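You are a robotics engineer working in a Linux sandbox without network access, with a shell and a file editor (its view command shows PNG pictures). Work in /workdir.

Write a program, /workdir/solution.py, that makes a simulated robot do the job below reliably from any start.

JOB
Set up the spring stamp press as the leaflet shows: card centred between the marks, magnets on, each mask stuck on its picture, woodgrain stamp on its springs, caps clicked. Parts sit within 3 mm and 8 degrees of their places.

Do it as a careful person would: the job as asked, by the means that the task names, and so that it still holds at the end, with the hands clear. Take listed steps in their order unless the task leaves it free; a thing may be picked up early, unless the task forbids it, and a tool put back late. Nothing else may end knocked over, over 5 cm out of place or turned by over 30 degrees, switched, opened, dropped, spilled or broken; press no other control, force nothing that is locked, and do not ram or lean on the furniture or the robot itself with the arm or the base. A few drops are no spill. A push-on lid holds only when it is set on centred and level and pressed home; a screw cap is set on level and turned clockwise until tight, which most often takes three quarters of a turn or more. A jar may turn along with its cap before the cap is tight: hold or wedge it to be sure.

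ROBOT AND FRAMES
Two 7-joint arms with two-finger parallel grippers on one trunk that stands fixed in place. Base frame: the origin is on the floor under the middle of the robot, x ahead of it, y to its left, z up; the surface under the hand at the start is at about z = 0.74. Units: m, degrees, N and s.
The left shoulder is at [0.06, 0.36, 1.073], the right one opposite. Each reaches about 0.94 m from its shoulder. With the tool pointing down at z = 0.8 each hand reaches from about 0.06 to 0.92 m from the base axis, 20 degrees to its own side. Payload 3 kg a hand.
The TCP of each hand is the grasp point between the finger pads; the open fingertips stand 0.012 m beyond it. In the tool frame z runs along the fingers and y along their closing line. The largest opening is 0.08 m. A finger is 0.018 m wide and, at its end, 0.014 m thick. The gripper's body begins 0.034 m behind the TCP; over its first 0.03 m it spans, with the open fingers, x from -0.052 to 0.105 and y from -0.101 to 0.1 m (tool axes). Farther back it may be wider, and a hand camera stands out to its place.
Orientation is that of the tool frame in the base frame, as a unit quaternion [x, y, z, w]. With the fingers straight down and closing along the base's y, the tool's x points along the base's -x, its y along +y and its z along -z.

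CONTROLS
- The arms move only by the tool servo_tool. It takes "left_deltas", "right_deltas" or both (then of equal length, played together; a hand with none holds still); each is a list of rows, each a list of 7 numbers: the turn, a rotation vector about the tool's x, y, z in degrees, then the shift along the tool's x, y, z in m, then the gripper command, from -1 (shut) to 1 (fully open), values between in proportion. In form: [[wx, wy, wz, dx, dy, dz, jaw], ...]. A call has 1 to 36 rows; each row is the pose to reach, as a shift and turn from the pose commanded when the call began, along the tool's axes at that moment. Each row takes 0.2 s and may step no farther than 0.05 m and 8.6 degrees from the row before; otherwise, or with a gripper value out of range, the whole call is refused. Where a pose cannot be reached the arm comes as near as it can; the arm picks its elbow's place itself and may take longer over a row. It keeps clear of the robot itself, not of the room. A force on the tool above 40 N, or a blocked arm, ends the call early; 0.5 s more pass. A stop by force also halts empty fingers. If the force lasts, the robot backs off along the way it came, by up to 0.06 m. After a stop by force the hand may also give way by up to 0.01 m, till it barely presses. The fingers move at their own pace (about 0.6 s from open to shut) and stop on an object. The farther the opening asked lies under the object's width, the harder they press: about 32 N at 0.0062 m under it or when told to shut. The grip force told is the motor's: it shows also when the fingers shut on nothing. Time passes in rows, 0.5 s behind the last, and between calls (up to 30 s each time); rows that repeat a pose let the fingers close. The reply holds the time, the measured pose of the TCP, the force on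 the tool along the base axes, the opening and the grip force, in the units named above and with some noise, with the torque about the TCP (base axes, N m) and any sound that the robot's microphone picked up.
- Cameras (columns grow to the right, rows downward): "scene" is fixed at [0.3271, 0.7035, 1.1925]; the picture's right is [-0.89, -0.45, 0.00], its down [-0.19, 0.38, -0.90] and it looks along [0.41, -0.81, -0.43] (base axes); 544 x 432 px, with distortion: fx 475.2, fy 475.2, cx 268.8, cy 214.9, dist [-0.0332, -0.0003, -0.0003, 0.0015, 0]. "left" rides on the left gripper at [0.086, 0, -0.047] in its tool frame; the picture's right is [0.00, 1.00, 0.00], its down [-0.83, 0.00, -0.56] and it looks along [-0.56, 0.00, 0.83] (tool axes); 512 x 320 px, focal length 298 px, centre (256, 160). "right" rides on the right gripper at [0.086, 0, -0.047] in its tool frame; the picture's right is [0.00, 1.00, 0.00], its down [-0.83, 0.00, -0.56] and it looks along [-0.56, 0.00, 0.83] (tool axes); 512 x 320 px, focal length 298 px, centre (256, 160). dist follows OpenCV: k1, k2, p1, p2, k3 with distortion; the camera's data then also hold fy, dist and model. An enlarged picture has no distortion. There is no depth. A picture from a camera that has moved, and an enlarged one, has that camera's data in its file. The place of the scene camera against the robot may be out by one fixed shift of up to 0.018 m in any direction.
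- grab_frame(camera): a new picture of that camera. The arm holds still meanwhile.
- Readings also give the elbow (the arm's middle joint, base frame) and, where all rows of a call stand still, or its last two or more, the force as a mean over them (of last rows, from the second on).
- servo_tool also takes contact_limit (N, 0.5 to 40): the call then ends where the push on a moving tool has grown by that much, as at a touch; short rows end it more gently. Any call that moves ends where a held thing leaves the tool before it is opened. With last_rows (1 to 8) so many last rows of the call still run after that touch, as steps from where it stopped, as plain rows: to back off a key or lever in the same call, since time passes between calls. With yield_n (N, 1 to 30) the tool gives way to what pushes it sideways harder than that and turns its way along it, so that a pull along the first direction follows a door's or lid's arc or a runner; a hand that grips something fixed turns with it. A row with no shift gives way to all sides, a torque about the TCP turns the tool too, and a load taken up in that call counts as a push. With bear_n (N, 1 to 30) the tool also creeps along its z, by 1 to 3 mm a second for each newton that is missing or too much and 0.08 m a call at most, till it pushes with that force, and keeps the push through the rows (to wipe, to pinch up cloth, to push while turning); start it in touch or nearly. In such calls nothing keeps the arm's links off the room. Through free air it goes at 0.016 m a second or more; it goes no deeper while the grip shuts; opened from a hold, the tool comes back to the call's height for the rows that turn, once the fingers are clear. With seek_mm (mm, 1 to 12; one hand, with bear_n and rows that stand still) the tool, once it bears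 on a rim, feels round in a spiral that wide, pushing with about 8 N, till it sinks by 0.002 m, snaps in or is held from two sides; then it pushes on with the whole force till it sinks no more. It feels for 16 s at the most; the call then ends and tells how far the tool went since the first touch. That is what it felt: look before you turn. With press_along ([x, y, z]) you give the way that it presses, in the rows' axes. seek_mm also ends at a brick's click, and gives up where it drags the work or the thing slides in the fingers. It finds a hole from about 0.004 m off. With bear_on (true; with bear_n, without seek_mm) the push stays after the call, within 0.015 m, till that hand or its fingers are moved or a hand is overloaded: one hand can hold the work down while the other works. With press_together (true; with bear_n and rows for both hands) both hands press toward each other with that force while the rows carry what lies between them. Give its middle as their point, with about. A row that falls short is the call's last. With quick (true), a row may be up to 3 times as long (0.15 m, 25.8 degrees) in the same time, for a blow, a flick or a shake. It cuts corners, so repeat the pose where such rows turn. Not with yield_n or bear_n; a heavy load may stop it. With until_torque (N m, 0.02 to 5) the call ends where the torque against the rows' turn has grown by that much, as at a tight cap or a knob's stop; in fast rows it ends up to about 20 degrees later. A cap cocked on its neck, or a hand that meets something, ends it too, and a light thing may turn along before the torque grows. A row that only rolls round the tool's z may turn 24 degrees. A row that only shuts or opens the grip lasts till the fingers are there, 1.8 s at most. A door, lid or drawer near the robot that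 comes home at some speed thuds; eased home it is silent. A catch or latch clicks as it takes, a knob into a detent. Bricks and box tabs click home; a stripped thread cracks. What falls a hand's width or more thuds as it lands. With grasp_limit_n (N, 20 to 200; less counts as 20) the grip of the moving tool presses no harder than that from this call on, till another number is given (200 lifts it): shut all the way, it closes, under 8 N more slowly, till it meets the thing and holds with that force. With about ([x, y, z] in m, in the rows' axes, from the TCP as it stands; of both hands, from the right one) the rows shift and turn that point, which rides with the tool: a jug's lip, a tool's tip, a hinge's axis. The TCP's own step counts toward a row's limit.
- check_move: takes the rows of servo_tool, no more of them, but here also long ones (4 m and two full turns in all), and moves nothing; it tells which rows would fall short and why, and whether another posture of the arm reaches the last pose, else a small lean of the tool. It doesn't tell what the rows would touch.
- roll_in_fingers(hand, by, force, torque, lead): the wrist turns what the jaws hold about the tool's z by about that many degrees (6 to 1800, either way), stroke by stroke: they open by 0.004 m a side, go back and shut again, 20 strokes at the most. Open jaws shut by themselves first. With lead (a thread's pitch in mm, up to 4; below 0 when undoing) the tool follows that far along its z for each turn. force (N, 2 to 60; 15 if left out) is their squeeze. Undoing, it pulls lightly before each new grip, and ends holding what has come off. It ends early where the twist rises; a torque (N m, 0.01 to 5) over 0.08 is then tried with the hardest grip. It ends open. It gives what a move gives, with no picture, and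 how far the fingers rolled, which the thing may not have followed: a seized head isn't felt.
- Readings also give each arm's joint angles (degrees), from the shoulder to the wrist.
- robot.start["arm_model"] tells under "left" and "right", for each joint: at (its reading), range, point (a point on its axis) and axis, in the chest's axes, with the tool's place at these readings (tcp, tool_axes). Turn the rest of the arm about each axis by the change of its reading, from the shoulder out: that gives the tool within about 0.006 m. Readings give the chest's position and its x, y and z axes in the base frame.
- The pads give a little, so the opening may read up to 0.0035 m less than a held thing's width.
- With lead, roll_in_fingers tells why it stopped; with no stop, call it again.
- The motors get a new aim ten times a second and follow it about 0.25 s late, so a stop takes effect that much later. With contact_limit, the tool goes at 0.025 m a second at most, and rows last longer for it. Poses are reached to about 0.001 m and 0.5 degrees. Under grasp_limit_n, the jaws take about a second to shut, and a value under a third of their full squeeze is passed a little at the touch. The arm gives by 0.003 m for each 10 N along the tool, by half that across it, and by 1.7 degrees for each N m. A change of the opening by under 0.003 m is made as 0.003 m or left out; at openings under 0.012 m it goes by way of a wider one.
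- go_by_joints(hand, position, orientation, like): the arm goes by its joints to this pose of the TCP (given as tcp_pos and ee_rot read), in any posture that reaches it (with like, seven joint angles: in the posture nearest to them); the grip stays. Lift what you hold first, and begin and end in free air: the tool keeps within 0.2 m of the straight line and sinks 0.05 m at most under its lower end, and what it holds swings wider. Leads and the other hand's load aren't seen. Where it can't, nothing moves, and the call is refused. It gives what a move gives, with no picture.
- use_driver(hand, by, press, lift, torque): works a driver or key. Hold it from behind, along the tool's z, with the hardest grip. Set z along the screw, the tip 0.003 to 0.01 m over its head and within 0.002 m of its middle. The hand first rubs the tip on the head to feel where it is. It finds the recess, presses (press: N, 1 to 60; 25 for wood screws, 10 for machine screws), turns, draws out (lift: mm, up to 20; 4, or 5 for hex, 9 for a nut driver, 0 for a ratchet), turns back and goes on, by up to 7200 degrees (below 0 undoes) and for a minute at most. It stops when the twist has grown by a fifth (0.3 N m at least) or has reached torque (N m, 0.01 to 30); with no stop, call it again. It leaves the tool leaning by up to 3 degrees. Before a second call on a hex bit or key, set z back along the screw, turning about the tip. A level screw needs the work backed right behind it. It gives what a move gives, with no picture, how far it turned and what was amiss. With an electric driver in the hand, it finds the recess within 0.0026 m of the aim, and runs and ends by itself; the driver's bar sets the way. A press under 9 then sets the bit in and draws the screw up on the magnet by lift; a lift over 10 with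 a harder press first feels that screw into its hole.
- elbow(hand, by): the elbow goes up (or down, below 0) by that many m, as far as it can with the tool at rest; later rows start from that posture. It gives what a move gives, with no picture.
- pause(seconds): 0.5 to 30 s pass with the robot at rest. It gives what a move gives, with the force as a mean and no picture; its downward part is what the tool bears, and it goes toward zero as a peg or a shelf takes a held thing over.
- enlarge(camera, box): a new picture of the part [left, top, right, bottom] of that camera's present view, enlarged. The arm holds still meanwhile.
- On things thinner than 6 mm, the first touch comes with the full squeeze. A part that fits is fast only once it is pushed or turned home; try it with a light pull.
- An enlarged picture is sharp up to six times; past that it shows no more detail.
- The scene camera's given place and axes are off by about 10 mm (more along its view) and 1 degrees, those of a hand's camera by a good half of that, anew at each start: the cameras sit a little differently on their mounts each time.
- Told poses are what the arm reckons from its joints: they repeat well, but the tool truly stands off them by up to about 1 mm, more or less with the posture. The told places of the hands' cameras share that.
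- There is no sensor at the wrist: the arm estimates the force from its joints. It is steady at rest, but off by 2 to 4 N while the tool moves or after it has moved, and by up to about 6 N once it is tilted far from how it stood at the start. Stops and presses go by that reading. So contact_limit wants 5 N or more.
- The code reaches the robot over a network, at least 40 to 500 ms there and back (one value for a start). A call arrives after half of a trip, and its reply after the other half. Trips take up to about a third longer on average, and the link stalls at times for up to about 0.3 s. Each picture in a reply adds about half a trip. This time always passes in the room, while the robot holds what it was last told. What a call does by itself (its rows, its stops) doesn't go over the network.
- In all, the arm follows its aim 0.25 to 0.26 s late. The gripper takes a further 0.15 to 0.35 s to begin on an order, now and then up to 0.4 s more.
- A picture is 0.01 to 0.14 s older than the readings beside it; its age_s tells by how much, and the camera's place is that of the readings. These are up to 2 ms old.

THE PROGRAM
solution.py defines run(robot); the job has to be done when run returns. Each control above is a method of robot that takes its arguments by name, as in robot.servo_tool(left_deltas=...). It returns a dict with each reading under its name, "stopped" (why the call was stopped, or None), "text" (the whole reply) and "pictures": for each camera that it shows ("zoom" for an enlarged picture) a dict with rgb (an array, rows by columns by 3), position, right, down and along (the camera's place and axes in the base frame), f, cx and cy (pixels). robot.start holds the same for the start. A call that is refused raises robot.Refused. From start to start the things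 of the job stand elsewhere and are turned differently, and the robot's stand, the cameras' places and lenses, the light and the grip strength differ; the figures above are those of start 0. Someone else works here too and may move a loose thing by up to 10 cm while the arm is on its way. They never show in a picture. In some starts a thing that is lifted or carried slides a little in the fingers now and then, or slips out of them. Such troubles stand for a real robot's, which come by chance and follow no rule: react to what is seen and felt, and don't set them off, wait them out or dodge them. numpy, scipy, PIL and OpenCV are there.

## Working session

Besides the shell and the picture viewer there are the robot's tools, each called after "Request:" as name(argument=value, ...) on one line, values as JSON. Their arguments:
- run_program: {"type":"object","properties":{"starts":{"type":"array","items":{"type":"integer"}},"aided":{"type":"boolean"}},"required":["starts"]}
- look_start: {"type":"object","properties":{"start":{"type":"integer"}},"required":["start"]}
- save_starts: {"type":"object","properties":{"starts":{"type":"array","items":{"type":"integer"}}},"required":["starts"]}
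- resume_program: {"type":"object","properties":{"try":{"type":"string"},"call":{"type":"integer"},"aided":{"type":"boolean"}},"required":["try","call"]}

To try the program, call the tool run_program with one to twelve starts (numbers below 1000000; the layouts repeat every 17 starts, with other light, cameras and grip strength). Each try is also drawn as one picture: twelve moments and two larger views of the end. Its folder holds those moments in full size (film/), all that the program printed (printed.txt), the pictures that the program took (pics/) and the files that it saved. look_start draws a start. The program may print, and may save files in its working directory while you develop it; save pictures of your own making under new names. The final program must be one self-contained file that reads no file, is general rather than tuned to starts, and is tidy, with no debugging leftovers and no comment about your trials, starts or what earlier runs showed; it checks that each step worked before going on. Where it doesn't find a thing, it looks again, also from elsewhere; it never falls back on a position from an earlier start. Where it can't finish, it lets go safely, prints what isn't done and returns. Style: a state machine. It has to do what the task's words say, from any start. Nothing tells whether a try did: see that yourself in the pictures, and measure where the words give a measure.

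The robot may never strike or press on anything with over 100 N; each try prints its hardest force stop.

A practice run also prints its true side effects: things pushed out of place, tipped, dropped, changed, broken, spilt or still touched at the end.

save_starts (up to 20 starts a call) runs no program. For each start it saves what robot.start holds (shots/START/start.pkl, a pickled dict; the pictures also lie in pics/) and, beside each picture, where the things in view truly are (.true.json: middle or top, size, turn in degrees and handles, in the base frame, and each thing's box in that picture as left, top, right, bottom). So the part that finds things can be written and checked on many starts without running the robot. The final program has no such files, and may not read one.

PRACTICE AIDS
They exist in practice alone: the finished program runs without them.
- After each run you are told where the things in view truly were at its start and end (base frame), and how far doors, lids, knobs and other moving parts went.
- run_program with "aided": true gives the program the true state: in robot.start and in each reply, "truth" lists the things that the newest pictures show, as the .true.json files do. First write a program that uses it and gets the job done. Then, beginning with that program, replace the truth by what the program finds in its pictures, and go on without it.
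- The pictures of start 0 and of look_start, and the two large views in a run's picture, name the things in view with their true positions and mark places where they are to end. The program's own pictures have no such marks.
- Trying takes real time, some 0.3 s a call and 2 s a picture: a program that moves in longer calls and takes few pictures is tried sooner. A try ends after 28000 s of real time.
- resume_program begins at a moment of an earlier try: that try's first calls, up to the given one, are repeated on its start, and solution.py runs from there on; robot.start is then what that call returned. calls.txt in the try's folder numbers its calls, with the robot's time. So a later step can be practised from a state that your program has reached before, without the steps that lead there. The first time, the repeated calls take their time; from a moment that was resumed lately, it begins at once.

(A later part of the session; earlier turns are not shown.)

```bash
cd /workdir && cat src/30_seeing.py && cat t55.py t56.py
```

```text
# ---------------------------------------------------------------- pictures

def ramp(value, low, high):
    return np.clip((value - low) / (high - low), 0, 1)


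def filtered(image, operation, size):
    return cv2.morphologyEx(image, operation, np.ones((size, size), np.uint8))


def low(r, g, b):
    return np.minimum(np.minimum(r, g), b)


def high(r, g, b):
    return np.maximum(np.maximum(r, g), b)


def grey(*rgb):
    return ramp((low(*rgb) + 0.05) / (high(*rgb) + 0.05), 0.67, 0.85)


def steel(*rgb):
    rough = filtered(np.log(low(*rgb) + 0.1), cv2.MORPH_GRADIENT, 3)
    return grey(*rgb) * ramp(rough, 0.05, 0.3)


FEATURES = {
    "white": low,
    "steel": steel,
    "black": lambda r, g, b: grey(r, g, b) * ramp(-high(r, g, b), -0.47, -0.37),
    "dark": lambda r, g, b: -np.log(high(r, g, b) + 0.05),
    "paper": lambda r, g, b: 2 * low(r, g, b) - high(r, g, b),
    "pale": lambda r, g, b: (np.minimum(r, b) + 0.02) / (high(r, g, b) + 0.02),
    "lines": lambda r, g, b: ramp(filtered(np.minimum(r, b), cv2.MORPH_TOPHAT, 7), 0.02, 0.2),
    "gold": lambda r, g, b: np.minimum(r, 1.3 * g) - b,
    "ochre": lambda r, g, b: (np.minimum(r, 1.3 * g) - b) / (r + 0.1),
    "yellow": lambda r, g, b: ramp((np.minimum(r, 1.3 * g) - b) / (r + 0.1), 0.4, 0.55),
    "red": lambda r, g, b: (r - g - abs(g - b)) / (r + 0.15),
    "scarlet": lambda r, g, b: ramp((r - g - abs(g - b)) / (r + 0.15), 0.2, 0.45),
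    "blue": lambda r, g, b: b - 0.75 * r,
    "azure": lambda r, g, b: ramp((b - r) / (b + 0.05), 0.12, 0.22),
    "sky": lambda r, g, b: ramp(np.minimum(b - r, 3 * (b - g)), 0.06, 0.14) * ramp(g, 0.3, 0.44),
}


def sample(image, pixels):
    grid = pixels.reshape(len(pixels), -1, 2).astype(np.float32)
    values = cv2.remap(image, grid[..., 0], grid[..., 1], cv2.INTER_LINEAR)
    return values.reshape(pixels.shape[:-1] + image.shape[2:])


class View:
    """A picture of a hand camera, with the camera's place corrected by its mount."""

    def __init__(self, picture, mount, tool=Pose(), fingers=()):
        self.tool, self.fingers = tool, fingers
        axes = np.c_[picture["right"], picture["down"], picture["along"]]
        self.told = Pose(picture["position"], Rotation.from_matrix(axes).as_matrix())
        self.pose = self.told * mount
        self.f = picture["f"]
        self.centre = np.array([picture["cx"], picture["cy"]]) - 0.5
        self.rgb = np.asarray(picture["rgb"], np.float32) / 255
        self.size = np.array(self.rgb.shape[1::-1])
        self.features = {"colour": self.rgb}

    def feature(self, name):
        if name not in self.features:
            self.features[name] = FEATURES[name](*cv2.split(self.rgb))
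        return self.features[name]

    def blobs(self, name, point, narrowest):
        """Makes a feature solid and drops what is narrower (mm) at that point; names the result."""
        size = max(3, round(narrowest * MM * self.scale(point))) | 1
        if (name, size) not in self.features:
            image = (self.feature(name) > 0.5).astype(np.float32)
            image = filtered(image, cv2.MORPH_CLOSE, size // 3 | 1)
            self.features[name, size] = filtered(image, cv2.MORPH_OPEN, size)
        return name, size

    def pixels(self, points):
        seen = self.pose.local(points)
        return seen[..., :2] / np.maximum(seen[..., 2:], MM) * self.f + self.centre

    def inside(self, pixels, margin=0):
        return ((pixels >= margin) & (pixels <= self.size - 1 - margin)).all(-1)

    def shows(self, points):
        """Which points lie within the picture and not behind the fingers."""
        shown = self.inside(self.pixels(points), 3)
        eye = self.tool.local(self.pose.p)
        rays = self.tool.local(points) - eye + 1e-9
        for corners in self.fingers:
            first, last = np.sort([(corner - eye) / rays for corner in corners], axis=0)
            shown &= first.max(-1) > np.minimum(last.min(-1), 1)
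        return shown

    def rays(self, pixels):
        flat = (np.asarray(pixels, float) - self.centre) / self.f
        return np.concatenate([flat, np.ones_like(flat[..., :1])], -1) @ self.pose.axes.T

    def at_height(self, pixels, z):
        rays = self.rays(pixels)
        return self.pose.p + rays * (z - self.pose.p[2]) / rays[..., 2:]

    def scale(self, point):
        """Pixels to the metre at that point."""
        return self.f / np.maximum(self.pose.local(point)[..., 2], 10 * MM)

    def plan(self, feature, frame, grid):
        """A feature as it would look from above, on a grid of points of that frame."""
        return sample(self.feature(feature), self.pixels(frame(grid)))


def square(half, step):
    """A grid of points round the origin: x grows with the column and y with the row."""
    ticks = np.arange(-round(half / step), round(half / step) + 1) * step
    x, y = np.meshgrid(ticks, ticks)
    return np.dstack([x, y, np.zeros_like(x)])


def drawn(chains, half, step, filled=True):
    """Outlines drawn on the grid that square() gives."""
    middle = round(half / step)
    canvas = np.zeros((2 * middle + 1,) * 2, np.uint8)
    for chain in chains:
        corners = [np.round((chain[:, :2] / step + middle) * 16).astype(np.int32)]
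        if filled:
            cv2.fillPoly(canvas, corners, 255, cv2.LINE_8, 4)
        else:
            cv2.polylines(canvas, corners, False, 255, 1, cv2.LINE_AA, 4)
    return canvas.astype(np.float32) / 255


def contrast(shape, around):
    """A filter that answers with a shape's mean value less that of the band around it."""
    band = ndimage.maximum_filter(shape, 2 * around + 1) * (1 - shape)
    return shape / shape.sum() - band / band.sum()


def spinning(kernel):
    """A function that gives the kernel turned to any yaw."""
    middle = (len(kernel) // 2,) * 2
    return lambda yaw: cv2.warpAffine(kernel, cv2.getRotationMatrix2D(middle, -float(yaw), 1),
                                      kernel.shape)


def patches(view, feature, z, narrowest):
    """The middle and the area (square mm) of each patch of a feature, taken to lie at height z."""
    image = view.feature(view.blobs(feature, view.at_height(view.centre, z), narrowest))
    _, _, stats, middles = cv2.connectedComponentsWithStats(image.astype(np.uint8))
    points = view.at_height(middles[1:], z)
    return zip(points, stats[1:, cv2.CC_STAT_AREA] / (view.scale(points) * MM) ** 2)


def scan(view, frame, half, step, yaws, **filters):
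    """For each yaw, the pose near a frame in which the filters answer most; the best come first.

    Each filter is named after a feature and is a function that gives the kernel for a yaw.
    """
    grid = square(half, step)
    plans = {name: view.plan(name, frame, grid) for name in filters}
    found = []
    for yaw in yaws:
        answer = sum(cv2.filter2D(plans[name], -1, filters[name](yaw)) for name in filters)
        peak = np.unravel_index(answer.argmax(), answer.shape)
        found.append((frame * level(grid[peak], yaw), answer[peak]))
    return ranked(found, -np.inf)


def score(finding):
    return finding[1]


def ranked(found, least):
    """Of (pose, score) pairs, the poses that score more than `least`, the best first."""
    return [pose for pose, worth in sorted(found, key=score, reverse=True) if worth > least]


def unlike(poses, count, period=360):
    """The first few of these poses that are turned well away from one another."""
    chosen = []
    for pose in poses:
        turns = [abs(wrap((pose.yaw - other.yaw) * 360 / period)) * period / 360 for other in chosen]
        if len(chosen) < count and min(turns, default=period) > 15:
            chosen.append(pose)
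    return chosen


def silhouette(view, pose, solid, length):
    """The outline of a convex solid in a view, as pieces in the solid's own frame."""
    hull = cv2.convexHull(view.pixels(pose(solid)).astype(np.float32), returnPoints=False).ravel()
    return pieces(solid[np.r_[hull, hull[0]]], length)


class Trace:
    """Where a view shows pieces of a thing's outline, sought to both sides of their places.

    An "edge" has more of the feature inside than outside, a "line" is a thin stripe of it
    and a "change" is a step of either sign.
    """

    def __init__(self, view, pose, reach, outline, feature, kind="edge", least=0.06):
        outline = outline[view.shows(pose(outline)).all(1)]
        self.view, self.sought = view, len(outline)
        self.points, self.normals, self.found = np.zeros((0, 3)), np.zeros((0, 2)), np.zeros((0, 2))
        self.scale = view.scale(pose(outline.mean((0, 1))) if len(outline) else pose.p)
        if not len(outline):
            return
        ends = view.pixels(pose(outline))
        along = ends[:, 1] - ends[:, 0]
        normals = along[:, ::-1] * (1, -1) / (norm(along, axis=1, keepdims=True) + 1e-9)
        width = 2 * max(0.9, self.scale * (0.4 if kind == "line" else 0.15) * MM)
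        span, pad = int(2 * max(reach * self.scale, 2)), int(3 * width)
        offsets = np.arange(-span - pad, span + pad + 1) / 2
        feet = ends[:, :1] + along[:, None] * np.linspace(0.1, 0.9, 5)[:, None]
        grid = feet[:, :, None] + normals[:, None, None] * offsets[:, None]
        profile = sample(view.feature(feature), np.clip(grid, 0, view.size - 1)).mean(1)
        order = 2 if kind == "line" else 1
        answer = -ndimage.gaussian_filter1d(profile, width, 1, order) * 2.5 * width ** order
        if kind == "change":
            answer = norm(answer.reshape(len(ends), len(offsets), -1), axis=2)
        answer, offsets = answer[:, pad:-pad], offsets[pad:-pad]
        k = (answer * (1 - 0.5 * (2 * offsets / span) ** 2))[:, 1:-1].argmax(1) + 1
        rows = np.arange(len(k))
        for _ in range(3):
            k = np.clip(k + np.sign(answer[rows, k + 1] - answer[rows, k - 1]).astype(int)
                        * (np.maximum(answer[rows, k + 1], answer[rows, k - 1]) > answer[rows, k]),
                        1, len(offsets) - 2)
        before, peak, after = (answer[rows, k + side] for side in (-1, 0, 1))
        keep = (peak > least) & (peak >= np.maximum(before, after))
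        shift = offsets[k] + (after - before) / (4 * (2 * peak - before - after) + 1e-9)
        self.points, self.normals = outline.mean(1)[keep], normals[keep]
        self.found = (ends.mean(1) + normals * shift[:, None])[keep]

    def misses(self, pose):
        """How far (mm) the outline in that pose lies from what was found."""
        off = self.view.pixels(pose(self.points)) - self.found
        return (off * self.normals).sum(1) / self.scale / MM


def misses(traces, pose):
    return np.concatenate([[], *(trace.misses(pose) for trace in traces)])


def traced(views, model, pose, reach):
    return [Trace(view, pose, reach * MM, *part) for view in views for part in model(view, pose)]


def share_near(traces, pose, within):
    near = sum((abs(t.misses(pose)) < max(within, 0.7 / t.scale / MM)).sum() for t in traces)
    return near / max(sum(trace.sought for trace in traces), 8)


def support(view, model, pose, within=0.7):
    """The share of a model's edges that a view shows within so many mm of their places."""
    return share_near(traced([view], model, pose, 2 * within), pose, within)


def fit(views, model, pose, free, reaches, within=0.5, damping=0.02):
    """Refines a pose by a model's edges; also tells what share of them bear the result out.

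    `free` names what may change: x, y, z for shifts and X, Y, Z for turns, in the thing's axes.
    """
    chosen = np.eye(6)[["xyzXYZ".index(name) for name in free]]
    for reach in reaches:
        traces = traced(views, model, pose, reach)
        if len(misses(traces, pose)) < 2 * len(free):
            return pose, 0.0
        step = least_squares(lambda v: np.r_[misses(traces, pose.nudged(v @ chosen)), damping * v],
                             np.zeros(len(free)), loss="cauchy", f_scale=max(0.3, reach / 4),
                             xtol=1e-3, max_nfev=25).x
        pose = pose.nudged(step @ chosen)
    return pose, share_near(traces, pose, within)
from d0 import *
def V(e):
    v=View(e['pic'],Pose(*e['mount']),Pose(*e['tool']),e['fingers']); v.truth=e['truth']; return v
def cases():
    for name,a,b,c in pickle.load(open('springs.pkl','rb')):
        a,b=V(a),V(b); T=[t for t in b.truth if 'coil' in t['name'] and t.get('tilt',0)<10]
        if not T: continue
        t=min(T,key=lambda t:norm(b.pixels(np.array(t['centre']))-b.size/2)); t=level(np.array(t['centre'])-mm(0,0,16))
        if norm(b.pixels(t(SPRING.middle))-b.size/2)>120 or not a.shows(t(SPRING.middle)): continue
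        yield name,a,b,t,c
if __name__=='__main__':
  for name,a,b,t,c in cases():
    sa=(t.p-a.pose.p)/norm(t.p-a.pose.p); sb=(t.p-b.pose.p)/norm(t.p-b.pose.p)
    R=[SPRING.refine([a,b],t.shifted(sa*d*MM)) for d in range(-12,13,3)]
    print(name,'par %.0f'%np.degrees(np.arccos(sa@sb)),' '.join('%.0f:%.2f'%((p.p-t.p)[2]*1e3,s) for p,s in R))
from d0 import *
ims=[];C=[]
for run in ('046_start29','046_start0','046_start2/','046_start10'):
    L=logged(run.rstrip('/')+'' if not run.endswith('/') else '046_start[2]') if False else None
    D=pickle.load(open('runs/%s/data.pkl'%run.rstrip('/'),'rb'))
    n=0
    for e in D['log']:
        if 'mount' not in e or 'spring' not in e['tag'] or not e['truth']: continue
        v=View(e['pic'],Pose(*e['mount']),Pose(*e['tool']),e['fingers'])
        for t in e['truth']:
            if 'coil' in t['name'] and t.get('tilt',0)>45 and v.shows(np.array(t['centre'])) and v.inside(v.pixels(np.array(t['centre'])),15):
                C.append((run,e,t)); n+=1
    print(run,n)
pickle.dump(C,open('lying.pkl','wb'))
for k,(run,e,t) in enumerate(C):
    v=View(e['pic'],Pose(*e['mount']),Pose(*e['tool']),e['fingers']); c=np.array(t['centre'])
    H=SPRING.hunches(v,.744); G=SPRING.guesses(v,.748) if v.f<400 else []
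    print(k,run,e['tag'][:8],c,'f%.0f sc%.1f'%(v.f,v.scale(c)*MM),'hunch',[i for i,h in enumerate(H) if norm(v.pixels(h(SPRING.middle))-v.pixels(c))/v.scale(c)<.02],len(H),'guess',[i for i,h in enumerate(G) if apart(h(SPRING.middle),c)<.02],len(G))
    p=v.pixels(c); r=int(v.scale(c)*.03); crop=lambda a:cv2.resize(cv2.getRectSubPix(a.astype(np.float32),(2*r,2*r),tuple(map(float,p))),(120,120),interpolation=cv2.INTER_CUBIC)
    ims.append(np.vstack([crop(v.rgb),np.dstack([crop(v.feature('steel'))]*3)]))
montage(ims[:48],12)
```

```bash
cd /workdir && cat src/70_steps.py
```

```text
# ---------------------------------------------------------------- the steps of the leaflet

class Grip:
    """A way to hold a thing: the tool's pose in the thing's frame, and the jaws' openings.

    `tips` is the height (mm) of the fingertips over the thing's origin, and `skews` are the
    turns of the thing that the closing jaws put right by themselves.
    """

    def __init__(self, tips, yaw, tilt, width=0, slack=0, skews=(0,)):
        axes, lean = hand_axes(yaw, tilt), np.radians(abs(tilt))
        pads = tips + 6.5 * np.cos(lean) + 9 * np.sin(lean)
        self.pose = Pose(mm(0, 0, pads) - axes @ mm(0, 0, 6), axes)
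        self.width, self.wide, self.loose = mm(width, width + slack, width + 7)
        self.cost, self.skews = (tilt / 25) ** 2, skews


class Step:
    """One part of the leaflet: a thing, its place on the press and how it gets there."""

    side = "right"
    squeeze = 20
    clearance = 22 * MM     # from the thing's place up to where it is first held over it
    TILTS = range(-35, 26, 5)

    def __init__(self, name, thing, place, grips=()):
        self.name, self.thing, self.place, self.grips = name, thing, level(place), grips
        self.found = self.view = self.grip = None
        self.source = None  # where it was taken from

    def target(self, bench):
        return bench.press * self.place

    def goal(self, bench):
        """Where the thing is set down next."""
        return self.target(bench)

    def reach_for(self, arm, pose, held, points, opening, skews=(0,)):
        """The best tool pose for having the thing in a pose, and what speaks against it."""
        return arm.best([(pose * way * level((0, 0, 0), skew) * held, abs(skew) / 10)
                         for way in self.thing.symmetries for skew in skews], points, opening)

    def grip_between(self, arm, start, end):
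        """The grip that best suits both poses of the thing, with the tool's pose at the first."""
        points, plans = arm.bench.obstacles(without=self.found.p), []
        for grip in self.grips:
            _, there = self.reach_for(arm, end, grip.pose, points, grip.loose)
            if there < RULED_OUT:
                tool, here = self.reach_for(arm, start, grip.pose, points, grip.wide, grip.skews)
                plans.append(((grip, tool), -grip.cost - here - there))
        return next(iter(ranked(plans, -RULED_OUT)), None)

    def plan(self, arm):
        return self.grip_between(arm, self.found, self.target(arm.bench))

    def look_again(self, arm):
        """Makes sure from close by that the thing is still there, and refines its pose."""
        view = arm.zoom(self.found(self.thing.middle), self.thing.span)
        sight = (self.found.p - self.view.pose.p) / norm(self.found.p - self.view.pose.p)
        poses = [self.thing.refine([self.view, view], self.found.shifted(sight * depth * MM))
                 for depth in (0, -5, 5, -10, 10)]
        pose, _ = max(poses, key=score)
        if support(view, self.thing.model, pose, self.thing.blur) < self.thing.sure - 0.2:
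            raise Trouble(f"the {self.name} is no longer where it was")
        return pose

    def pick(self, arm):
        plan = self.plan(arm)
        if plan is None:
            raise Trouble("no grip on it is within reach and clear of its surroundings")
        self.grip, tool = plan
        arm.jaw = self.grip.wide
        arm.travel(tool.shifted(UP * 45 * MM))
        found = self.look_again(arm)
        tool, self.found = found * self.found.inverse() * tool, found
        arm.go(tool.shifted(UP * 28 * MM), exact=True)
        if not arm.ease(tool):
            arm.note_bump()
            raise Trouble(f"the fingers met something on their way to the {self.name}")
        arm.take(self.thing, tool * self.grip.pose.inverse(), self.grip, self.squeeze)
        if not arm.bench.on_press(found.p):
            self.source = found
        arm.rise(30 * MM)

    def in_hand(self, arm, view):
        """The thing's pose in the tool frame, as a view shows it between the fingers."""
        thing, held = arm.load

        def model(view, tool):
            return [(held(outline), *rest)
                    for outline, *rest in thing.held_model(view, tool * held)]

        fits = []
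        for slid in (0, 3, 6):
            tool, _ = fit([view], model, arm.pose * Pose(mm(0, 0, slid)), "z", (3,), damping=0.2)
            tool, share = fit([view], model, tool, "xyzYZ", (3, 2, 1.5), 0.7,
                              np.array([3, 3, 0.3, 2, 0.7]))
            fits.append((tool, share - slid / 200))
        tool, share = max(fits, key=score)
        return arm.pose.inverse() * tool * held if share > 0.5 else held

    def carry(self, arm):
        """Brings the thing over its place; gives the tool's pose for seating it."""
        bench = arm.bench
        tool, _ = self.reach_for(arm, self.goal(bench), arm.load[1].inverse(), bench.obstacles(),
                                 self.grip.loose)
        if tool is None:
            raise Trouble(f"the hand cannot bring the {self.name} to its place")
        way = self.goal(bench).inverse() * tool * arm.load[1]
        arm.travel(tool.shifted(UP * self.clearance))
        view = arm.snap()
        if not arm.has_load():
            raise Trouble(f"the {self.name} has shifted in the fingers or left them")
        if bench.on_press(self.goal(bench).p):
            bench.confirm_press(view)
        arm.load = self.thing, self.in_hand(arm, view)
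        return self.goal(bench) * way * arm.load[1].inverse()

    def lower(self, arm, tool):
        """Lowers the thing until it bears on its place."""
        arm.go(tool.shifted(UP * self.clearance), exact=True)
        if arm.feel(tool.shifted(-UP * 4 * MM)) > 13 * MM:
            raise Trouble(f"the {self.name} met something above its place")

    def seat(self, arm, tool):
        self.lower(arm, tool)
        arm.let_go(self.grip.loose)

    def put_back(self, arm):
        """Sets the thing down where it came from."""
        bench = arm.bench
        tool, _ = self.reach_for(arm, self.source, arm.load[1].inverse(), bench.obstacles(),
                                 self.grip.loose)
        if tool is None:
            raise Trouble(f"the hand cannot bring the {self.name} back")
        arm.travel(tool.shifted(UP * 25 * MM), exact=True)
        arm.feel(tool.shifted(-UP * 4 * MM))
        arm.let_go(self.grip.loose)
        bench.expect(self.thing, self.source)

    def inspect(self, arm):
        """The thing's pose in the frame of its place, or None where it is not seen there."""
        target = self.target(arm.bench)
        arm.visit(target(self.thing.middle), 0.2 + self.thing.span / 5)
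        self.view = arm.zoom(target(self.thing.middle), self.thing.span)
        self.found, share = self.thing.verify(self.view, target)
        error = target.inverse() * self.found
        return error if share > self.thing.sure - 0.15 and norm(error.p) < 10 * MM else None

    def is_right(self, error, slack=1.0):
        return norm(error.p) < slack * 2 * MM and abs(error.yaw) < slack * 5


class MagnetStep(Step):
    def __init__(self, name, x, y):
        super().__init__(name, MAGNET, mm(x, y, 0), [Grip(8.5, 0, t, 13, 14) for t in self.TILTS])

    def target(self, bench):
        return bench.press * bench.settled_card * self.place

    def lower(self, arm, tool):
        """Stops just short of the card: held any closer, the magnet would jerk the press."""
        arm.go(tool.shifted(UP * self.clearance), exact=True)
        if not arm.ease(tool.shifted(UP * 3.3 * MM)):
            raise Trouble(f"the {self.name} met something above its place")


class MaskStep(Step):
    side = "left"

    def __init__(self, mask):
        ways = list(itertools.product((0, 180), self.TILTS))
        super().__init__(mask.name, mask, mask.place + mm(0, 0, 0.6),
                         [Grip(3.5, yaw + 90, tilt, 12, 12) for yaw, tilt in ways]
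                         + [Grip(3.5, yaw, tilt, 1.6, 14, range(-30, 31, 10)) for yaw, tilt in ways])
        self.layover = self.seating = None

    def target(self, bench):
        return bench.press * bench.card * self.place

    def goal(self, bench):
        return self.layover or self.target(bench)

    def plan(self, arm):
        """Where no one grip serves both ends, the mask is first set down in a handier pose."""
        target, self.layover = self.target(arm.bench), None
        plan = super().plan(arm)
        spots = [self.found.p, *arm.bench.vacated[self.side]]
        for skew, spot in itertools.product((0, -40, 40), spots):
            layover = level(spot, target.yaw + skew)
            if not plan and self.grip_between(arm, layover, target):
                plan = self.grip_between(arm, self.found, layover)
                self.layover = layover
        return plan

    def seat(self, arm, tool):
        """Sets the mask down and, on its picture, presses it on with about 10 N."""
        if self.layover:
            return super().seat(arm, tool)
        self.lower(arm, tool.shifted(-tool.axes @ arm.drift))
        arm.play([arm.pose.shifted(-UP * z * MM) for z in (2, 4, 5, 5, 5, 5, 2, 0.5)])
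        arm.let_go(self.grip.loose, 24 * MM)
        self.seating = tool
        return self.pat(arm)

    def inspect(self, arm):
        """Also learns from the mask just set down how to aim the next one."""
        error = super().inspect(arm)
        if error and self.seating and norm(error.p) < 4.5 * MM:
            arm.drift += 0.4 * error.p @ self.target(arm.bench).axes.T @ self.seating.axes
        self.seating = None
        return error

    def pat(self, arm):
        """Beds the freed mask down by light pats on its sheet, a fingertip to each side of its tab.

        A small mask takes more pats to settle, and the fingers must keep close beside its tab.
        """
        target = self.target(arm.bench)
        opening, turning, count = (9 * MM, 180, 14) if self.thing.area < 500 else (17 * MM, 30, 8)
        options = [(target * Grip(0, yaw, tilt).pose, abs(tilt) / 10)
                   for yaw in range(0, 360, turning) for tilt in self.TILTS]
        tool, _ = arm.best([(tool, cost + abs(arm.spin(tool) - arm.spin(arm.pose)) / 90)
                            for tool, cost in options], arm.bench.obstacles(), opening)
        if tool is None:
            return
        arm.jaw = opening
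        arm.go(tool.shifted(UP * 24 * MM), exact=True)
        for index in range(count if arm.ease(tool.shifted(UP * 3 * MM)) else 0):
            depth, lean = (2, 1.4, 1.7, 1.3)[index % 4] * MM, (0, 1, -1)[index % 3]
            arm.play([(tool * Pose(axes=turn(x=lean))).shifted(-UP * share * depth)
                      for share in (-1, 0, 1, 1, 1, 0.7, 0.4, 0, -1)])
        arm.rise(25 * MM)


class SpringStep(Step):
    clearance = POST_TIP + 12 * MM

    def __init__(self, name, y):
        super().__init__(name, SPRING, mm(0, y, -4), [Grip(13.5, 0, t, 14, 14) for t in self.TILTS])

    def lower(self, arm, tool):
        arm.go(tool.shifted(UP * self.clearance), exact=True)
        short = arm.feel(tool, step=2.5 * MM)
        if short > POST_TIP - 8 * MM:
            raise Trouble(f"the {self.name} did not go over its post")
        if short > 2 * MM:
            arm.feel(tool, limit=10)


class BarStep(Step):
    squeeze = 200
    clearance = 31 * MM

    def __init__(self):
        super().__init__(BAR.name, BAR, mm(0, 0, 28.3),
                         [Grip(14.5, yaw, tilt, 30, 24) for yaw in range(0, 180, 15)
                          for tilt in range(-20, 21, 5)])

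    def lower(self, arm, tool):
        arm.go(tool.shifted(UP * self.clearance), exact=True)
        short = arm.feel(tool)
        if short > 2 * MM:
            arm.play([arm.pose] * 12, bear_n=7, yield_n=3,
                     press_along=[float(v) for v in -arm.pose.axes[2]])
        if arm.pose.p[2] - tool.p[2] > 18 * MM:
            raise Trouble("the stamp bar did not go over the posts")

    def is_right(self, error):
        return norm(error.p) < 3 * MM and error.tilt < 3


class CapStep(Step):
    squeeze = 200

    def __init__(self, name, y):
        super().__init__(name, CAP, mm(0, y, 37), [Grip(4.5, 0, t, 18, 14) for t in self.TILTS])
        self.clicked = False

    def lower(self, arm, tool):
        arm.go(tool.shifted(UP * self.clearance), exact=True)
        arm.heard.clear()
        short = arm.feel(tool.shifted(-UP * 10 * MM)) - 10 * MM
        if short > 8 * MM:
            raise Trouble(f"the {self.name} did not go over its post")
        for limit in (16, 28):
            if not arm.heard:
                arm.feel(tool.shifted(-UP * 20 * MM), limit=limit)
        self.clicked = bool(arm.heard)

    def is_right(self, error):
        return self.clicked and norm(error.p) < 3 * MM


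class Righting(Step):
    """One move toward standing a fallen part up, on the bare table in front of the kit.

    It is first laid there with its top toward the robot. Taken with the hand leaning as far as it
    can one way, and set down with it leaning the other way, it then drops onto its foot.
    """

    TIPS = 2.5              # mm over the ground
    LEANS = 32, -47

    def __init__(self, step):
        super().__init__(step.name, step.thing, mm(0, 0, 0))
        self.found, self.view, self.putting = step.found, step.view, None

    def plan(self, arm):
        thing, bench = self.thing, arm.bench
        points, middle = bench.obstacles(without=self.found.p), self.found(thing.middle)
        others = points[apart(points, middle) > 40 * MM]
        spot = max((bench.spot(-0.23, -y * arm.inward) for y in (0.16, 0.1, 0.22, 0.04)),
                   key=lambda spot: min(apart(others, spot).min(), 0.11))
        front, lying = level(spot, arm.azimuth(spot)), thing.is_lying(self.found)
        ground = level((*middle[:2], thing.ground(self.found)),
                       heading(-self.found.axes[:, 2]) if lying else front.yaw)
        waist = Pose(mm(-7 if thing is MAGNET else -2, 0, 0) * lying)
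        if apart(middle, spot) < 70 * MM and abs(wrap(ground.yaw - front.yaw)) < 40:
            grip, end = (Grip(self.TIPS, 0, lean, 2 * thing.radius, 16) for lean in self.LEANS)
            plans = [((grip, waist * grip.pose, 0, front * end.pose), 0)]
        else:
            plans = []
            for yaw, tilt, skew, side in itertools.product(range(0, 360, 90), range(-30, 31, 15),
                                                           (0, -15, 15), (0, -5, 5)):
                endwise = lying and yaw % 180
                grip = Grip(self.TIPS, yaw, tilt, thing.height if endwise else 2 * thing.radius, 14)
                held = (Pose(mm(0, side, 0)) if endwise else waist) * grip.pose
                cost = sum(arm.risk(way * held, points, grip.wide, (0, 25))
                           for way in (ground * level((0, 0, 0), skew), front))
                cost += grip.cost + (not endwise) + abs(skew) / 10 + abs(side) / 4
                plans.append(((grip, held, skew, front * held), -cost))
        for grip, held, skew, self.putting in ranked(plans, -RULED_OUT):
            grip.pose = self.found.inverse() * ground * held
            return grip, ground * level((0, 0, 0), skew) * held
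        return None

    def carry(self, arm):
        arm.travel(self.putting.shifted(UP * 45 * MM))
        return self.putting

    def seat(self, arm, tool):
        arm.go(tool.shifted(UP * 16 * MM))
        arm.feel(tool.shifted(-UP * 6 * MM), limit=5, step=MM)
        arm.bench.expect(self.thing, arm.pose * arm.load[1])
        arm.let_go(self.grip.wide)


class CardStep(Step):
    """The card is raised where it juts out from its rest, and laid down over its far edge.

    Until the jaws shut on it, and after they open, it lies on the heel of the lower pad.
    """

    side = "left"
    squeeze = 200
    HEEL = -4.5 * MM            # along the tool
    HEEL_HEIGHT = 22.3 * MM     # over the table, with the fingertip just clear of it
    REST_HEIGHT = 24 * MM
    ON_REST = 47, 111           # the y of the line that the card turns about, and how far off
    ON_PLATEN = 62, 142         # the heel is then; the shutting jaws squeeze the card out a little

    def __init__(self):
        super().__init__(CARD.name, CARD, mm(0, 0, 1))

    def propping(self, frame, hinge, slope, pitch, opening):
        """The tool pose in which the heel bears a sloping card, to one side of the near post.

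        The card rises at `slope` toward the robot, and the fingers point `pitch` below the level.
        """
        heel = mm(34, hinge[0], 0) - turn(x=-slope) @ mm(0, hinge[1], 0)
        axes = turn(x=90 - pitch) @ DOWN
        return frame * Pose(heel - axes @ (0, -opening / 2, self.HEEL), axes)

    def hinged(self, frame, hinge, rows, first, last):
        """Tool poses and jaw openings for going from one (slope, pitch, opening) to another."""
        stages = np.linspace(first, last, rows + 1)[1:]
        return [self.propping(frame, hinge, *stage) for stage in stages], list(stages[:, 2])

    def under(self, bench, back):
        """The tool pose with the lower finger on the table, `back` short of its place."""
        frame = level((*self.found.p[:2], bench.table + self.HEEL_HEIGHT), self.found.yaw)
        return self.propping(frame * Pose((0, -back, 0)), self.ON_REST, 0, 46, OPEN)

    def pick(self, arm):
        bench, arm.jaw = arm.bench, OPEN
        if bench.on_press(self.found.p) or self.found.p[2] < bench.table + 15 * MM:
            raise Trouble("the card lies flat, with no room for a finger below it")
        arm.travel(self.under(bench, 30 * MM).shifted(UP * 50 * MM))
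        self.found = self.look_again(arm)
        arm.go(self.under(bench, 30 * MM).shifted(UP * 5 * MM), exact=True)
        if arm.feel(self.under(bench, 20 * MM), self.under(bench, -2 * MM), limit=14) > 3 * MM:
            raise Trouble("the fingers met something on their way to the card")
        rest = level((*self.found.p[:2], bench.table + self.REST_HEIGHT), self.found.yaw), self.ON_REST
        arm.play(*self.hinged(*rest, 21, (0, 46, OPEN), (17, 45, 14 * MM)))
        arm.play([self.propping(*rest, 17, 45, 10 * MM)] * 2, [0, 0], grasp_limit_n=self.squeeze)
        arm.load, arm.width = (CARD, self.propping(Pose(), self.ON_PLATEN, 0, 0, 0).inverse()), MM
        arm.go(*self.hinged(*rest, 7, (17, 45, 9 * MM), (30, 30, 0))[0])
        arm.rise(40 * MM)
        bench.forget(self.found.p)

    def footing(self, bench):
        return self.propping(bench.press, self.ON_PLATEN, 35, 35, 0).shifted(UP * MM)

    def carry(self, arm):
        arm.travel(self.footing(arm.bench).shifted(UP * 50 * MM))
        arm.bench.confirm_press(arm.snap())
        return self.footing(arm.bench)

    def seat(self, arm, tool):
        platen = arm.bench.press, self.ON_PLATEN
        arm.go(tool.shifted(UP * 10 * MM), tool, exact=True)
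        arm.load = None
        arm.play([self.propping(*platen, 35, 35, 12 * MM)] * 3, [12 * MM] * 3)
        arm.play(*self.hinged(*platen, 22, (35, 35, 12 * MM), (9.8, 43, OPEN)))
        arm.go(arm.pose.shifted(arm.bench.press.axes @ mm(0, -20, 0)))
        arm.rise(90 * MM)

    def inspect(self, arm):
        return arm.bench.card and self.place.inverse() * arm.bench.settled_card

    def is_right(self, error):
        return norm(error.p) < 2.5 * MM and abs(error.yaw) < 3

    def centre(self, arm):
        """Slides the card to the middle under the tips of the spread fingers.

        It goes by a detour, since the card only turns with the fingers while it slides.
        """
        press, error, opening = arm.bench.press, self.inspect(arm), 66 * MM
        options = [(press * error * level(mm(0, y, 1)) * Grip(0, yaw, tilt).pose,
                    (tilt / 5) ** 2 + (y / 15) ** 2 + abs(abs(yaw) - 90) / 30)
                   for y in (0, -15, 15, -30) for yaw in range(-180, 180, 15) for tilt in (0, 5, 10)]
        tool, _ = arm.best(options, arm.bench.obstacles(), opening)
        if tool is None:
            raise Trouble("the hand cannot reach the card on the press")
        arm.jaw = opening
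        arm.travel(tool.shifted(UP * 45 * MM))
        arm.bench.confirm_press(arm.snap())
        arm.go(tool.shifted(UP * 6 * MM), exact=True)
        arm.feel(tool.shifted(-UP * 6 * MM))
        arm.play([arm.pose.shifted(-UP * 5 * MM)] * 3)
        start = arm.pose
        goal = press * error.inverse() * press.inverse() * start
        aside = Pose(goal.p + press.axes @ mm(8, 0, 0), turn(z=-error.yaw / 2) @ start.axes)
        arm.play(arm.way(start, aside, goal, goal, step=2 * MM))
        arm.play([goal] * 2)
        arm.play([arm.pose.shifted(UP * height * MM) for height in (3, 6, 12, 25, 45)])


def leaflet():
    """The steps in the leaflet's order."""
    return [CardStep(), MagnetStep("far magnet", -42, 55), MagnetStep("near magnet", 42, -55),
            *map(MaskStep, MASKS), SpringStep("far spring", 100), SpringStep("near spring", -100),
            BarStep(), CapStep("far cap", 100), CapStep("near cap", -100)]
```

```bash
cd /workdir && cat src/80_job.py src/55_bench.py
```

```text
# ---------------------------------------------------------------- the state machine

class Job:
    """Each state is a method that does its work and returns the next state, or None at the end."""

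    ATTEMPTS = 6

    def __init__(self, robot):
        self.robot, self.bench = robot, Bench()
        self.arms = {side: Arm(robot, side, self.bench) for side in ("left", "right")}
        self.steps, self.audits = leaflet(), 3
        self.arm = self.seating = None
        self.card_step = self.steps[0]
        self.attempts = self.slides = self.rightings = self.pulled = 0
        self.state = self.calibrate

    @property
    def step(self):
        return self.steps[0]

    def wanted(self, arm):
        """The things that this arm has still to put in place."""
        return list(dict.fromkeys(step.thing for step in self.steps if step.side == arm.side))

    def run(self):
        while self.state:
            try:
                self.state = self.state()
            except (Trouble, self.robot.Refused) as trouble:
                print(f"{self.step.name}: {trouble}")
                self.state = self.recover

    # -- getting to know the table

    def spots(self, arm):
        """Points spread over the table, beginning on the arm's own side."""
        return [self.bench.spot(x, -y * arm.inward)
                for y in (0.22, 0.0, 0.42, -0.2) for x in (0, 0.14, -0.18)]

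    def first_sight(self, arm):
        for spot in sorted(self.spots(arm), key=lambda spot: apart(spot, self.bench.middle)):
            view = arm.look(spot, 0.38, tilts=(0, 10, 20))
            near = level(spot + UP * PLATEN_HEIGHT)
            pose = view and fit_bare_press(view, guess_press(view, near, 0.3, range(0, 360, 4)))
            if pose:
                return view, pose
        raise Trouble("the press is nowhere to be seen")

    def sightings(self, arm):
        """The press as one hand's camera sees it from many sides."""
        found = [self.first_sight(arm)]
        press = level(found[0][1].p, found[0][1].yaw)
        facing = turn(z=arm.azimuth(press.p))
        for yaw, tilt, roll in ((-70, 0, 0), (0, 0, -25), (0, -20, 0), (0, 15, 0), (0, 0, 25),
                                (80, 0, 0)):
            axes = hand_axes(yaw * arm.inward, tilt, roll)
            pose, _ = arm.best([(arm.aimed(press.p, 0.25, facing @ turn(y=-lean) @ axes), lean)
                                for lean in range(0, 21, 5)], self.bench.obstacles(), 0, (0,))
            if pose:
                arm.travel(pose)
                view = arm.snap()
                guess = guess_press(view, press, 0.15, (-2, 0, 2))
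                found.append((view, fit_bare_press(view, guess)))
        return [(view, pose) for view, pose in found if pose]

    def survey(self, arm):
        """Looks over the arm's side of the table for the kit and for what stands in the way."""
        bench, axes, views = self.bench, hand_axes(0, 12), []
        eye = bench.press.p + (-0.2, -0.17 * arm.inward, 0.32) - axes @ arm.camera.p
        for shift in ((0, 0, 0), (0, -0.06 * arm.inward, 0), (-0.045, 0, 0)):
            arm.travel(Pose(eye + shift, axes))
            views.append(arm.snap())
        bench.clutter = np.r_[bench.clutter, standing_points(views, bench.table)]
        bench.put_press(bench.press)
        bench.note(views[0], self.wanted(arm))
        return views

    def feel_platen(self, arm, views):
        """The platen's height, felt with the shut fingertips; adds a close view of it to `views`."""
        press = self.bench.press
        tool, _ = arm.best([(press * level(mm(x, y, 0)) * Grip(0, yaw, 0).pose, 0)
                            for x in (-35, 0, 35) for y in (0, -50) for yaw in range(0, 360, 45)],
                           self.bench.obstacles(), 0)
        if tool is None:
            return None
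        arm.travel(tool.shifted(UP * 60 * MM))
        views.append(arm.snap())
        self.bench.confirm_press(views[-1])
        arm.go(tool.shifted(UP * 12 * MM))
        short = arm.feel(tool.shifted(-UP * 8 * MM))
        height = arm.pose.p[2] - FINGERTIP
        arm.rise(60 * MM)
        return height if 2 * MM < short < 14 * MM else None

    def calibrate(self):
        for arm in self.arms.values():
            arm.jaw = 0
            arm.go(arm.home)
        for side in ("right", "left"):
            if self.arms[side].platen is None:
                arm = self.take_up(side)
                sightings = self.sightings(arm)
                arm.mount, press, agreeing = calibrated(sightings)
                if agreeing < max(5, len(sightings) - 1):
                    arm.mount = Pose()
                    raise Trouble("the pictures of the press do not agree")
                self.bench.put_press(press)
                if side == "right":
                    self.bench.middle = press.p
                views = [view for view, _ in sightings] + self.survey(arm)
                platen = self.feel_platen(arm, views)
                sightings = [(view, fit_bare_press(view, press)) for view in views]
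                arm.mount, press, _ = calibrated([pair for pair in sightings if pair[1]], platen)
                arm.platen = press.p[2]
                self.bench.put_press(press)
        return self.draw_nearer

    def draw_nearer(self):
        """Where the far end of the press is at the end of the arms' reach, pulls it in a little."""
        arm, bench = self.arm, self.bench
        beyond = max(apart(bench.press(mm(0, 100, 0)), self.arms["right"].shoulder),
                     apart(bench.press(mm(20, 50, 0)), self.arms["left"].shoulder)) - 0.82
        pull = min(1.2 * beyond, 42 * MM - self.pulled)
        points = bench.press.local(bench.obstacles())
        ahead = points[(abs(points[:, 0]) < 88 * MM) & (points[:, 1] < -119 * MM), 1]
        pull = min(pull, -128 * MM - ahead.max(initial=-1))
        tool, _ = arm.best([(bench.press * level(mm(0, -100, 0)) * Grip(12, yaw, 10).pose, 0)
                            for yaw in range(0, 360, 30)], bench.obstacles(), 26 * MM)
        if pull > 10 * MM and tool:
            self.pulled += pull
            arm.jaw = 26 * MM
            arm.travel(tool.shifted(UP * 55 * MM))
            if arm.ease(tool):
                arm.set_jaw(0, grasp_limit_n=20)
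                arm.feel(tool.shifted(bench.press.axes @ (0, -pull, 0)), limit=20, step=3 * MM)
                bench.put_press(bench.press.shifted((arm.pose.p - tool.p) * (1, 1, 0)))
            arm.let_go(26 * MM)
            self.locate_press()
        return self.find

    def take_up(self, side):
        """Makes that arm the working one, with the other one out of its way."""
        if self.arm and self.arm.side != side:
            self.arm.travel(self.arm.home)
        self.arm = self.arms[side]
        return self.arm

    def locate_press(self):
        """Looks at the press, which is loose, and gives the view in which it was found."""
        arm, bench = self.arm, self.bench
        last = level((*bench.press.p[:2], arm.platen), bench.press.yaw)
        for distance, yaw in ((0.24, 0), (0.3, 45), (0.38, 0), (0.38, -45)):
            view = arm.look(last.p, distance, yaws=(yaw, yaw + 30))
            for anew in (False, True) if view else ():
                guess = guess_press(view, last, 0.25, range(-40, 41, 4)) if anew else last
                pose, share = fit([view], covered_press_model, guess, "xyZ", (6, 3, 1.5))
                if share > 0.6:
                    bench.put_press(pose)
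                    if apart(pose.p, last.p) < 20 * MM:
                        return view
                    last = pose
                    break
        raise Trouble("the press is not where it was")

    # -- one step of the leaflet

    def begin(self):
        self.attempts = self.slides = self.rightings = 0
        if self.step.thing is BAR and self.audits:
            return self.audit
        if self.step.side != self.arm.side:
            self.take_up(self.step.side)
            self.locate_press()
        return self.find

    def audit(self):
        """Looks all the parts on the press over once more, before the bar covers them."""
        bench = self.bench
        for step in reversed(list(bench.seated)):
            error = step.inspect(self.arm)
            if error is None or not step.is_right(error, 1.3):
                del bench.seated[step]
                bench.expect(step.thing, step.target(bench))
                self.steps.insert(0, step)
        self.audits = 0 if self.step.thing is BAR else self.audits - 1
        return self.begin

    def examine(self, guess):
        """Looks closely at what may be the step's thing, and tells whether it is."""
        bench, step, thing = self.bench, self.step, self.step.thing
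        view = self.arm.zoom(guess(thing.middle), thing.span)
        pose, share = thing.settle(view, guess)
        if share < thing.sure or bench.is_seated(thing, pose.p):
            return False
        if not -12 * MM < pose(thing.middle)[2] - bench.table < 75 * MM:
            return False
        sunk = max(bench.table - pose(thing.bulk)[:, 2].min(), 0)
        pose = Pose(view.at_height(view.pixels(pose.p), pose.p[2] + sunk), pose.axes)
        step.found, step.view = pose, view
        bench.forget(guess.p)
        bench.expect(thing, pose)
        return True

    def find(self):
        """Looks for the step's thing where it was last seen, and then all over the table."""
        arm, bench, thing = self.arm, self.bench, self.step.thing
        spots, tried = [pose.p for pose in bench.seen.get(thing, [])[:3]] + self.spots(arm), []
        yaw = (0, 45, -45)[self.attempts // 2 % 3]
        while spots and len(tried) < 20:
            tried.append(spots.pop(0))
            view = arm.look(tried[-1], 0.23 + thing.span / 3, yaws=(yaw, yaw - 30, yaw + 30, 60))
            if view is None:
                continue
            bench.note(view, self.wanted(arm))
            hunches = [pose for pose in thing.hunches(view, bench.table + 4 * MM)
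                       if not bench.screened(view, pose.p) and not bench.is_seated(thing, pose.p)]
            for guess in bench.seen[thing][:5] + hunches[:3]:
                if thing.is_shown(view, guess):
                    if self.examine(guess):
                        return self.stand_up if is_fallen(self.step.found) else self.pick
                elif apart(tried + spots[:3], guess.p).min() > 30 * MM:
                    spots.insert(0, guess.p)
        raise Trouble("it is nowhere to be seen")

    def stand_up(self):
        """Looks at a fallen part from its end, and brings it one move nearer to standing."""
        arm, found = self.arm, self.step.found
        self.rightings += 1
        if self.rightings > 8:
            raise Trouble("it will not stand up")
        along = arm.inward * (heading(found.axes[:, 2]) - arm.azimuth(found.p))
        if arm.visit(found.p, 0.2, yaws=(along, along + 180), tilts=(5, 15)):
            self.examine(found)
        if not is_fallen(self.step.found):
            return self.pick
        move = Righting(self.step)
        move.pick(arm)
        move.seat(arm, move.carry(arm))
        return self.find

    def pick(self):
        self.step.pick(self.arm)
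        return self.carry

    def carry(self):
        self.seating = self.step.carry(self.arm)
        return self.seat

    def seat(self):
        self.step.seat(self.arm, self.seating)
        return self.check_card

    def check_card(self):
        """Sees where the press and the card are now, and whether the card needs centring."""
        bench, laying = self.bench, self.step is self.card_step
        card, share = CARD.verify(self.locate_press(), self.card_step.target(bench))
        if share > 0.55 and apart(card.p, bench.press.p) < 35 * MM:
            bench.card = bench.press.inverse() * card
        elif laying:
            bench.card = None
        if self.arm.load:
            return self.carry
        error, slack = self.card_step.inspect(self.arm), 1 + self.slides / 5 if laying else 2.7
        if error and self.slides < 5 and all(step.thing is not BAR for step in bench.seated):
            if norm(error.p) > slack * 0.8 * MM or abs(error.yaw) > slack * 0.7:
                return self.centre
        return self.check

    def centre(self):
        self.slides += 1
        self.bench.seen[CARD] = []
        self.card_step.centre(self.arm)
        return self.check_card

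    def check(self):
        step, bench = self.step, self.bench
        error = step.inspect(self.arm)
        if error is None:
            if step.source or step is self.card_step:
                bench.expect(step.thing, step.target(bench))
            return self.retry(self.find)
        if not step.is_right(error):
            return self.retry(self.pick)
        if step is not self.card_step:
            bench.seated[step] = bench.press.inverse() * step.target(bench)
        bench.forget(step.target(bench).p)
        self.steps.pop(0)
        if step.thing not in self.wanted(self.arm):
            bench.seen.pop(step.thing, None)
        return self.begin if self.steps else self.finish

    # -- when something has gone wrong

    def retry(self, state):
        self.attempts += 1
        return state if self.attempts < self.ATTEMPTS else self.finish

    def recover(self):
        self.attempts += 1
        if self.attempts >= self.ATTEMPTS:
            return self.finish
        if self.arms["left"].platen is None:
            return self.calibrate
        self.arm.refresh()
        self.arm.rise(30 * MM)
        if not self.arm.is_loaded():
            self.arm.lose_load()
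        elif self.attempts % 2 == 0 and self.step.source:
            self.step.put_back(self.arm)
        return self.check_card

    def finish(self):
        with contextlib.suppress(Trouble, self.robot.Refused):
            if self.arm.is_loaded():
                self.step.put_back(self.arm)
        for arm in self.arms.values():
            with contextlib.suppress(Trouble, self.robot.Refused):
                arm.travel(arm.home)
        if self.steps:
            print("Not done:", ", ".join(step.name for step in self.steps))
        return None


def run(robot):
    Job(robot).run()
# ---------------------------------------------------------------- what stands where

class Bench:
    """The places of the press, of the kit's things and of whatever else stands in the way."""

    def __init__(self):
        self.press = None
        self.middle = np.array([0.66, 0, 0])    # of the kit: where the press stood at first
        self.card = None                # in the press's frame, once it lies there
        self.doubted = False
        self.table = TABLE_ROUGHLY
        self.clutter = np.zeros((0, 3))
        self.bumps = np.zeros((0, 3))   # where the fingertips met something unseen
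        self.seen = {}                  # thing: the poses in which it was last seen lying loose
        self.vacated = {"left": [], "right": []}
        self.seated = {}                # step: its thing's pose in the press's frame

    def put_press(self, pose):
        self.press, self.table = pose, pose.p[2] - PLATEN_HEIGHT
        self.sweep(pose, box((-85, 85), (-105, 105), (0, 50)), 12 * MM)

    @property
    def settled_card(self):
        """Where the card will lie in the end: it creeps a little as each mask is pressed on."""
        to_come = set(MASKS) - {step.thing for step in self.seated}
        return self.card.shifted(len(to_come) * mm(0.2, 0.2, 0))

    def press_model(self, view, pose):
        if self.card is None:
            return bare_press_model(view, pose)
        rim = self.card(CARD.model(view, pose * self.card)[0][0])
        covered = [step.thing for step in self.seated]
        pictures = [(self.card(pieces(mask.outline + mask.place, 4 * MM)), "dark", "line", 0.04)
                    for mask in MASKS if mask not in covered]
        return covered_press_model(view, pose) + [(rim, "white", "edge"), *pictures]

    def confirm_press(self, view):
        """Makes sure from close by that the press has not been moved, and refines its pose.

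        After one doubt the press is sought anew, and that finding stands even if little shows here.
        """
        pose, share = fit([view], self.press_model, self.press, "xyzZ", (4, 2, 1.5), 0.7,
                          np.array([1, 1, 0.5, 1]))
        self.doubted = share < 0.45 and not self.doubted
        if self.doubted:
            raise Trouble("the press is no longer where it was")
        if share >= 0.45:
            self.put_press(level((*pose.p[:2], self.press.p[2]), pose.yaw))

    def obstacles(self, without=None):
        """Points of everything in the way; `without` is the place of a thing to leave out."""
        if self.press is None:
            return self.clutter
        loose = [pose(thing.bulk) for thing, poses in self.seen.items() for pose in poses
                 if without is None or apart(pose.p, without) > 12 * MM]
        seated = [self.press(pose(step.thing.bulk)) for step, pose in self.seated.items()]
        return np.concatenate([self.clutter, self.bumps, self.press(PRESS_BULK), *loose, *seated])

    def sweep(self, pose, corners, margin):
        """Drops from the clutter what lies within a thing that is known in its own right."""
        points = pose.local(self.clutter)
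        inside = ((points > corners.min(0) - margin) & (points < corners.max(0) + margin)).all(1)
        self.clutter = self.clutter[~inside]

    def screened(self, view, point):
        """Whether something tall, such as the leaflet, stands between a camera and a point."""
        tall = self.clutter[self.clutter[:, 2] > self.table + 70 * MM] - view.pose.p
        sight = (point - view.pose.p) / norm(point - view.pose.p)
        return (norm(np.cross(tall, sight), axis=1) < 10 * MM).any()

    def spot(self, x, y):
        """The point of the table that lies so far from the middle of the kit."""
        return np.array([self.middle[0] + x, self.middle[1] + y, self.table])

    def on_press(self, point):
        return (abs(self.press.local(point)[:2]) < mm(85, 118)).all()

    def is_seated(self, thing, point):
        """Whether something of that kind is already in its place there."""
        return any(type(step.thing) is type(thing) and apart(self.press(pose.p), point) < 14 * MM
                   for step, pose in self.seated.items())

    def note(self, view, things):
        """Takes note of the loose things that a view shows, and forgets those that have gone."""
        for thing in things:
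            unseen = [pose for pose in self.seen.get(thing, []) if not thing.is_shown(view, pose)]
            shown = [pose for pose in thing.guesses(view, self.table + 8 * MM)
                     if not self.screened(view, pose.p) and not self.is_seated(thing, pose.p)]
            kept = [old for old in unseen if all(apart(old.p, new.p) > 20 * MM for new in shown)]
            self.seen[thing] = sorted(shown + kept, key=lambda pose: not self.on_press(pose.p))
            for pose in shown:
                self.sweep(pose, thing.bulk, 15 * MM)

    def expect(self, thing, pose):
        self.seen.setdefault(thing, []).insert(0, pose)

    def forget(self, point):
        self.seen = {thing: [pose for pose in poses if apart(pose.p, point) > 15 * MM]
                     for thing, poses in self.seen.items()}
```

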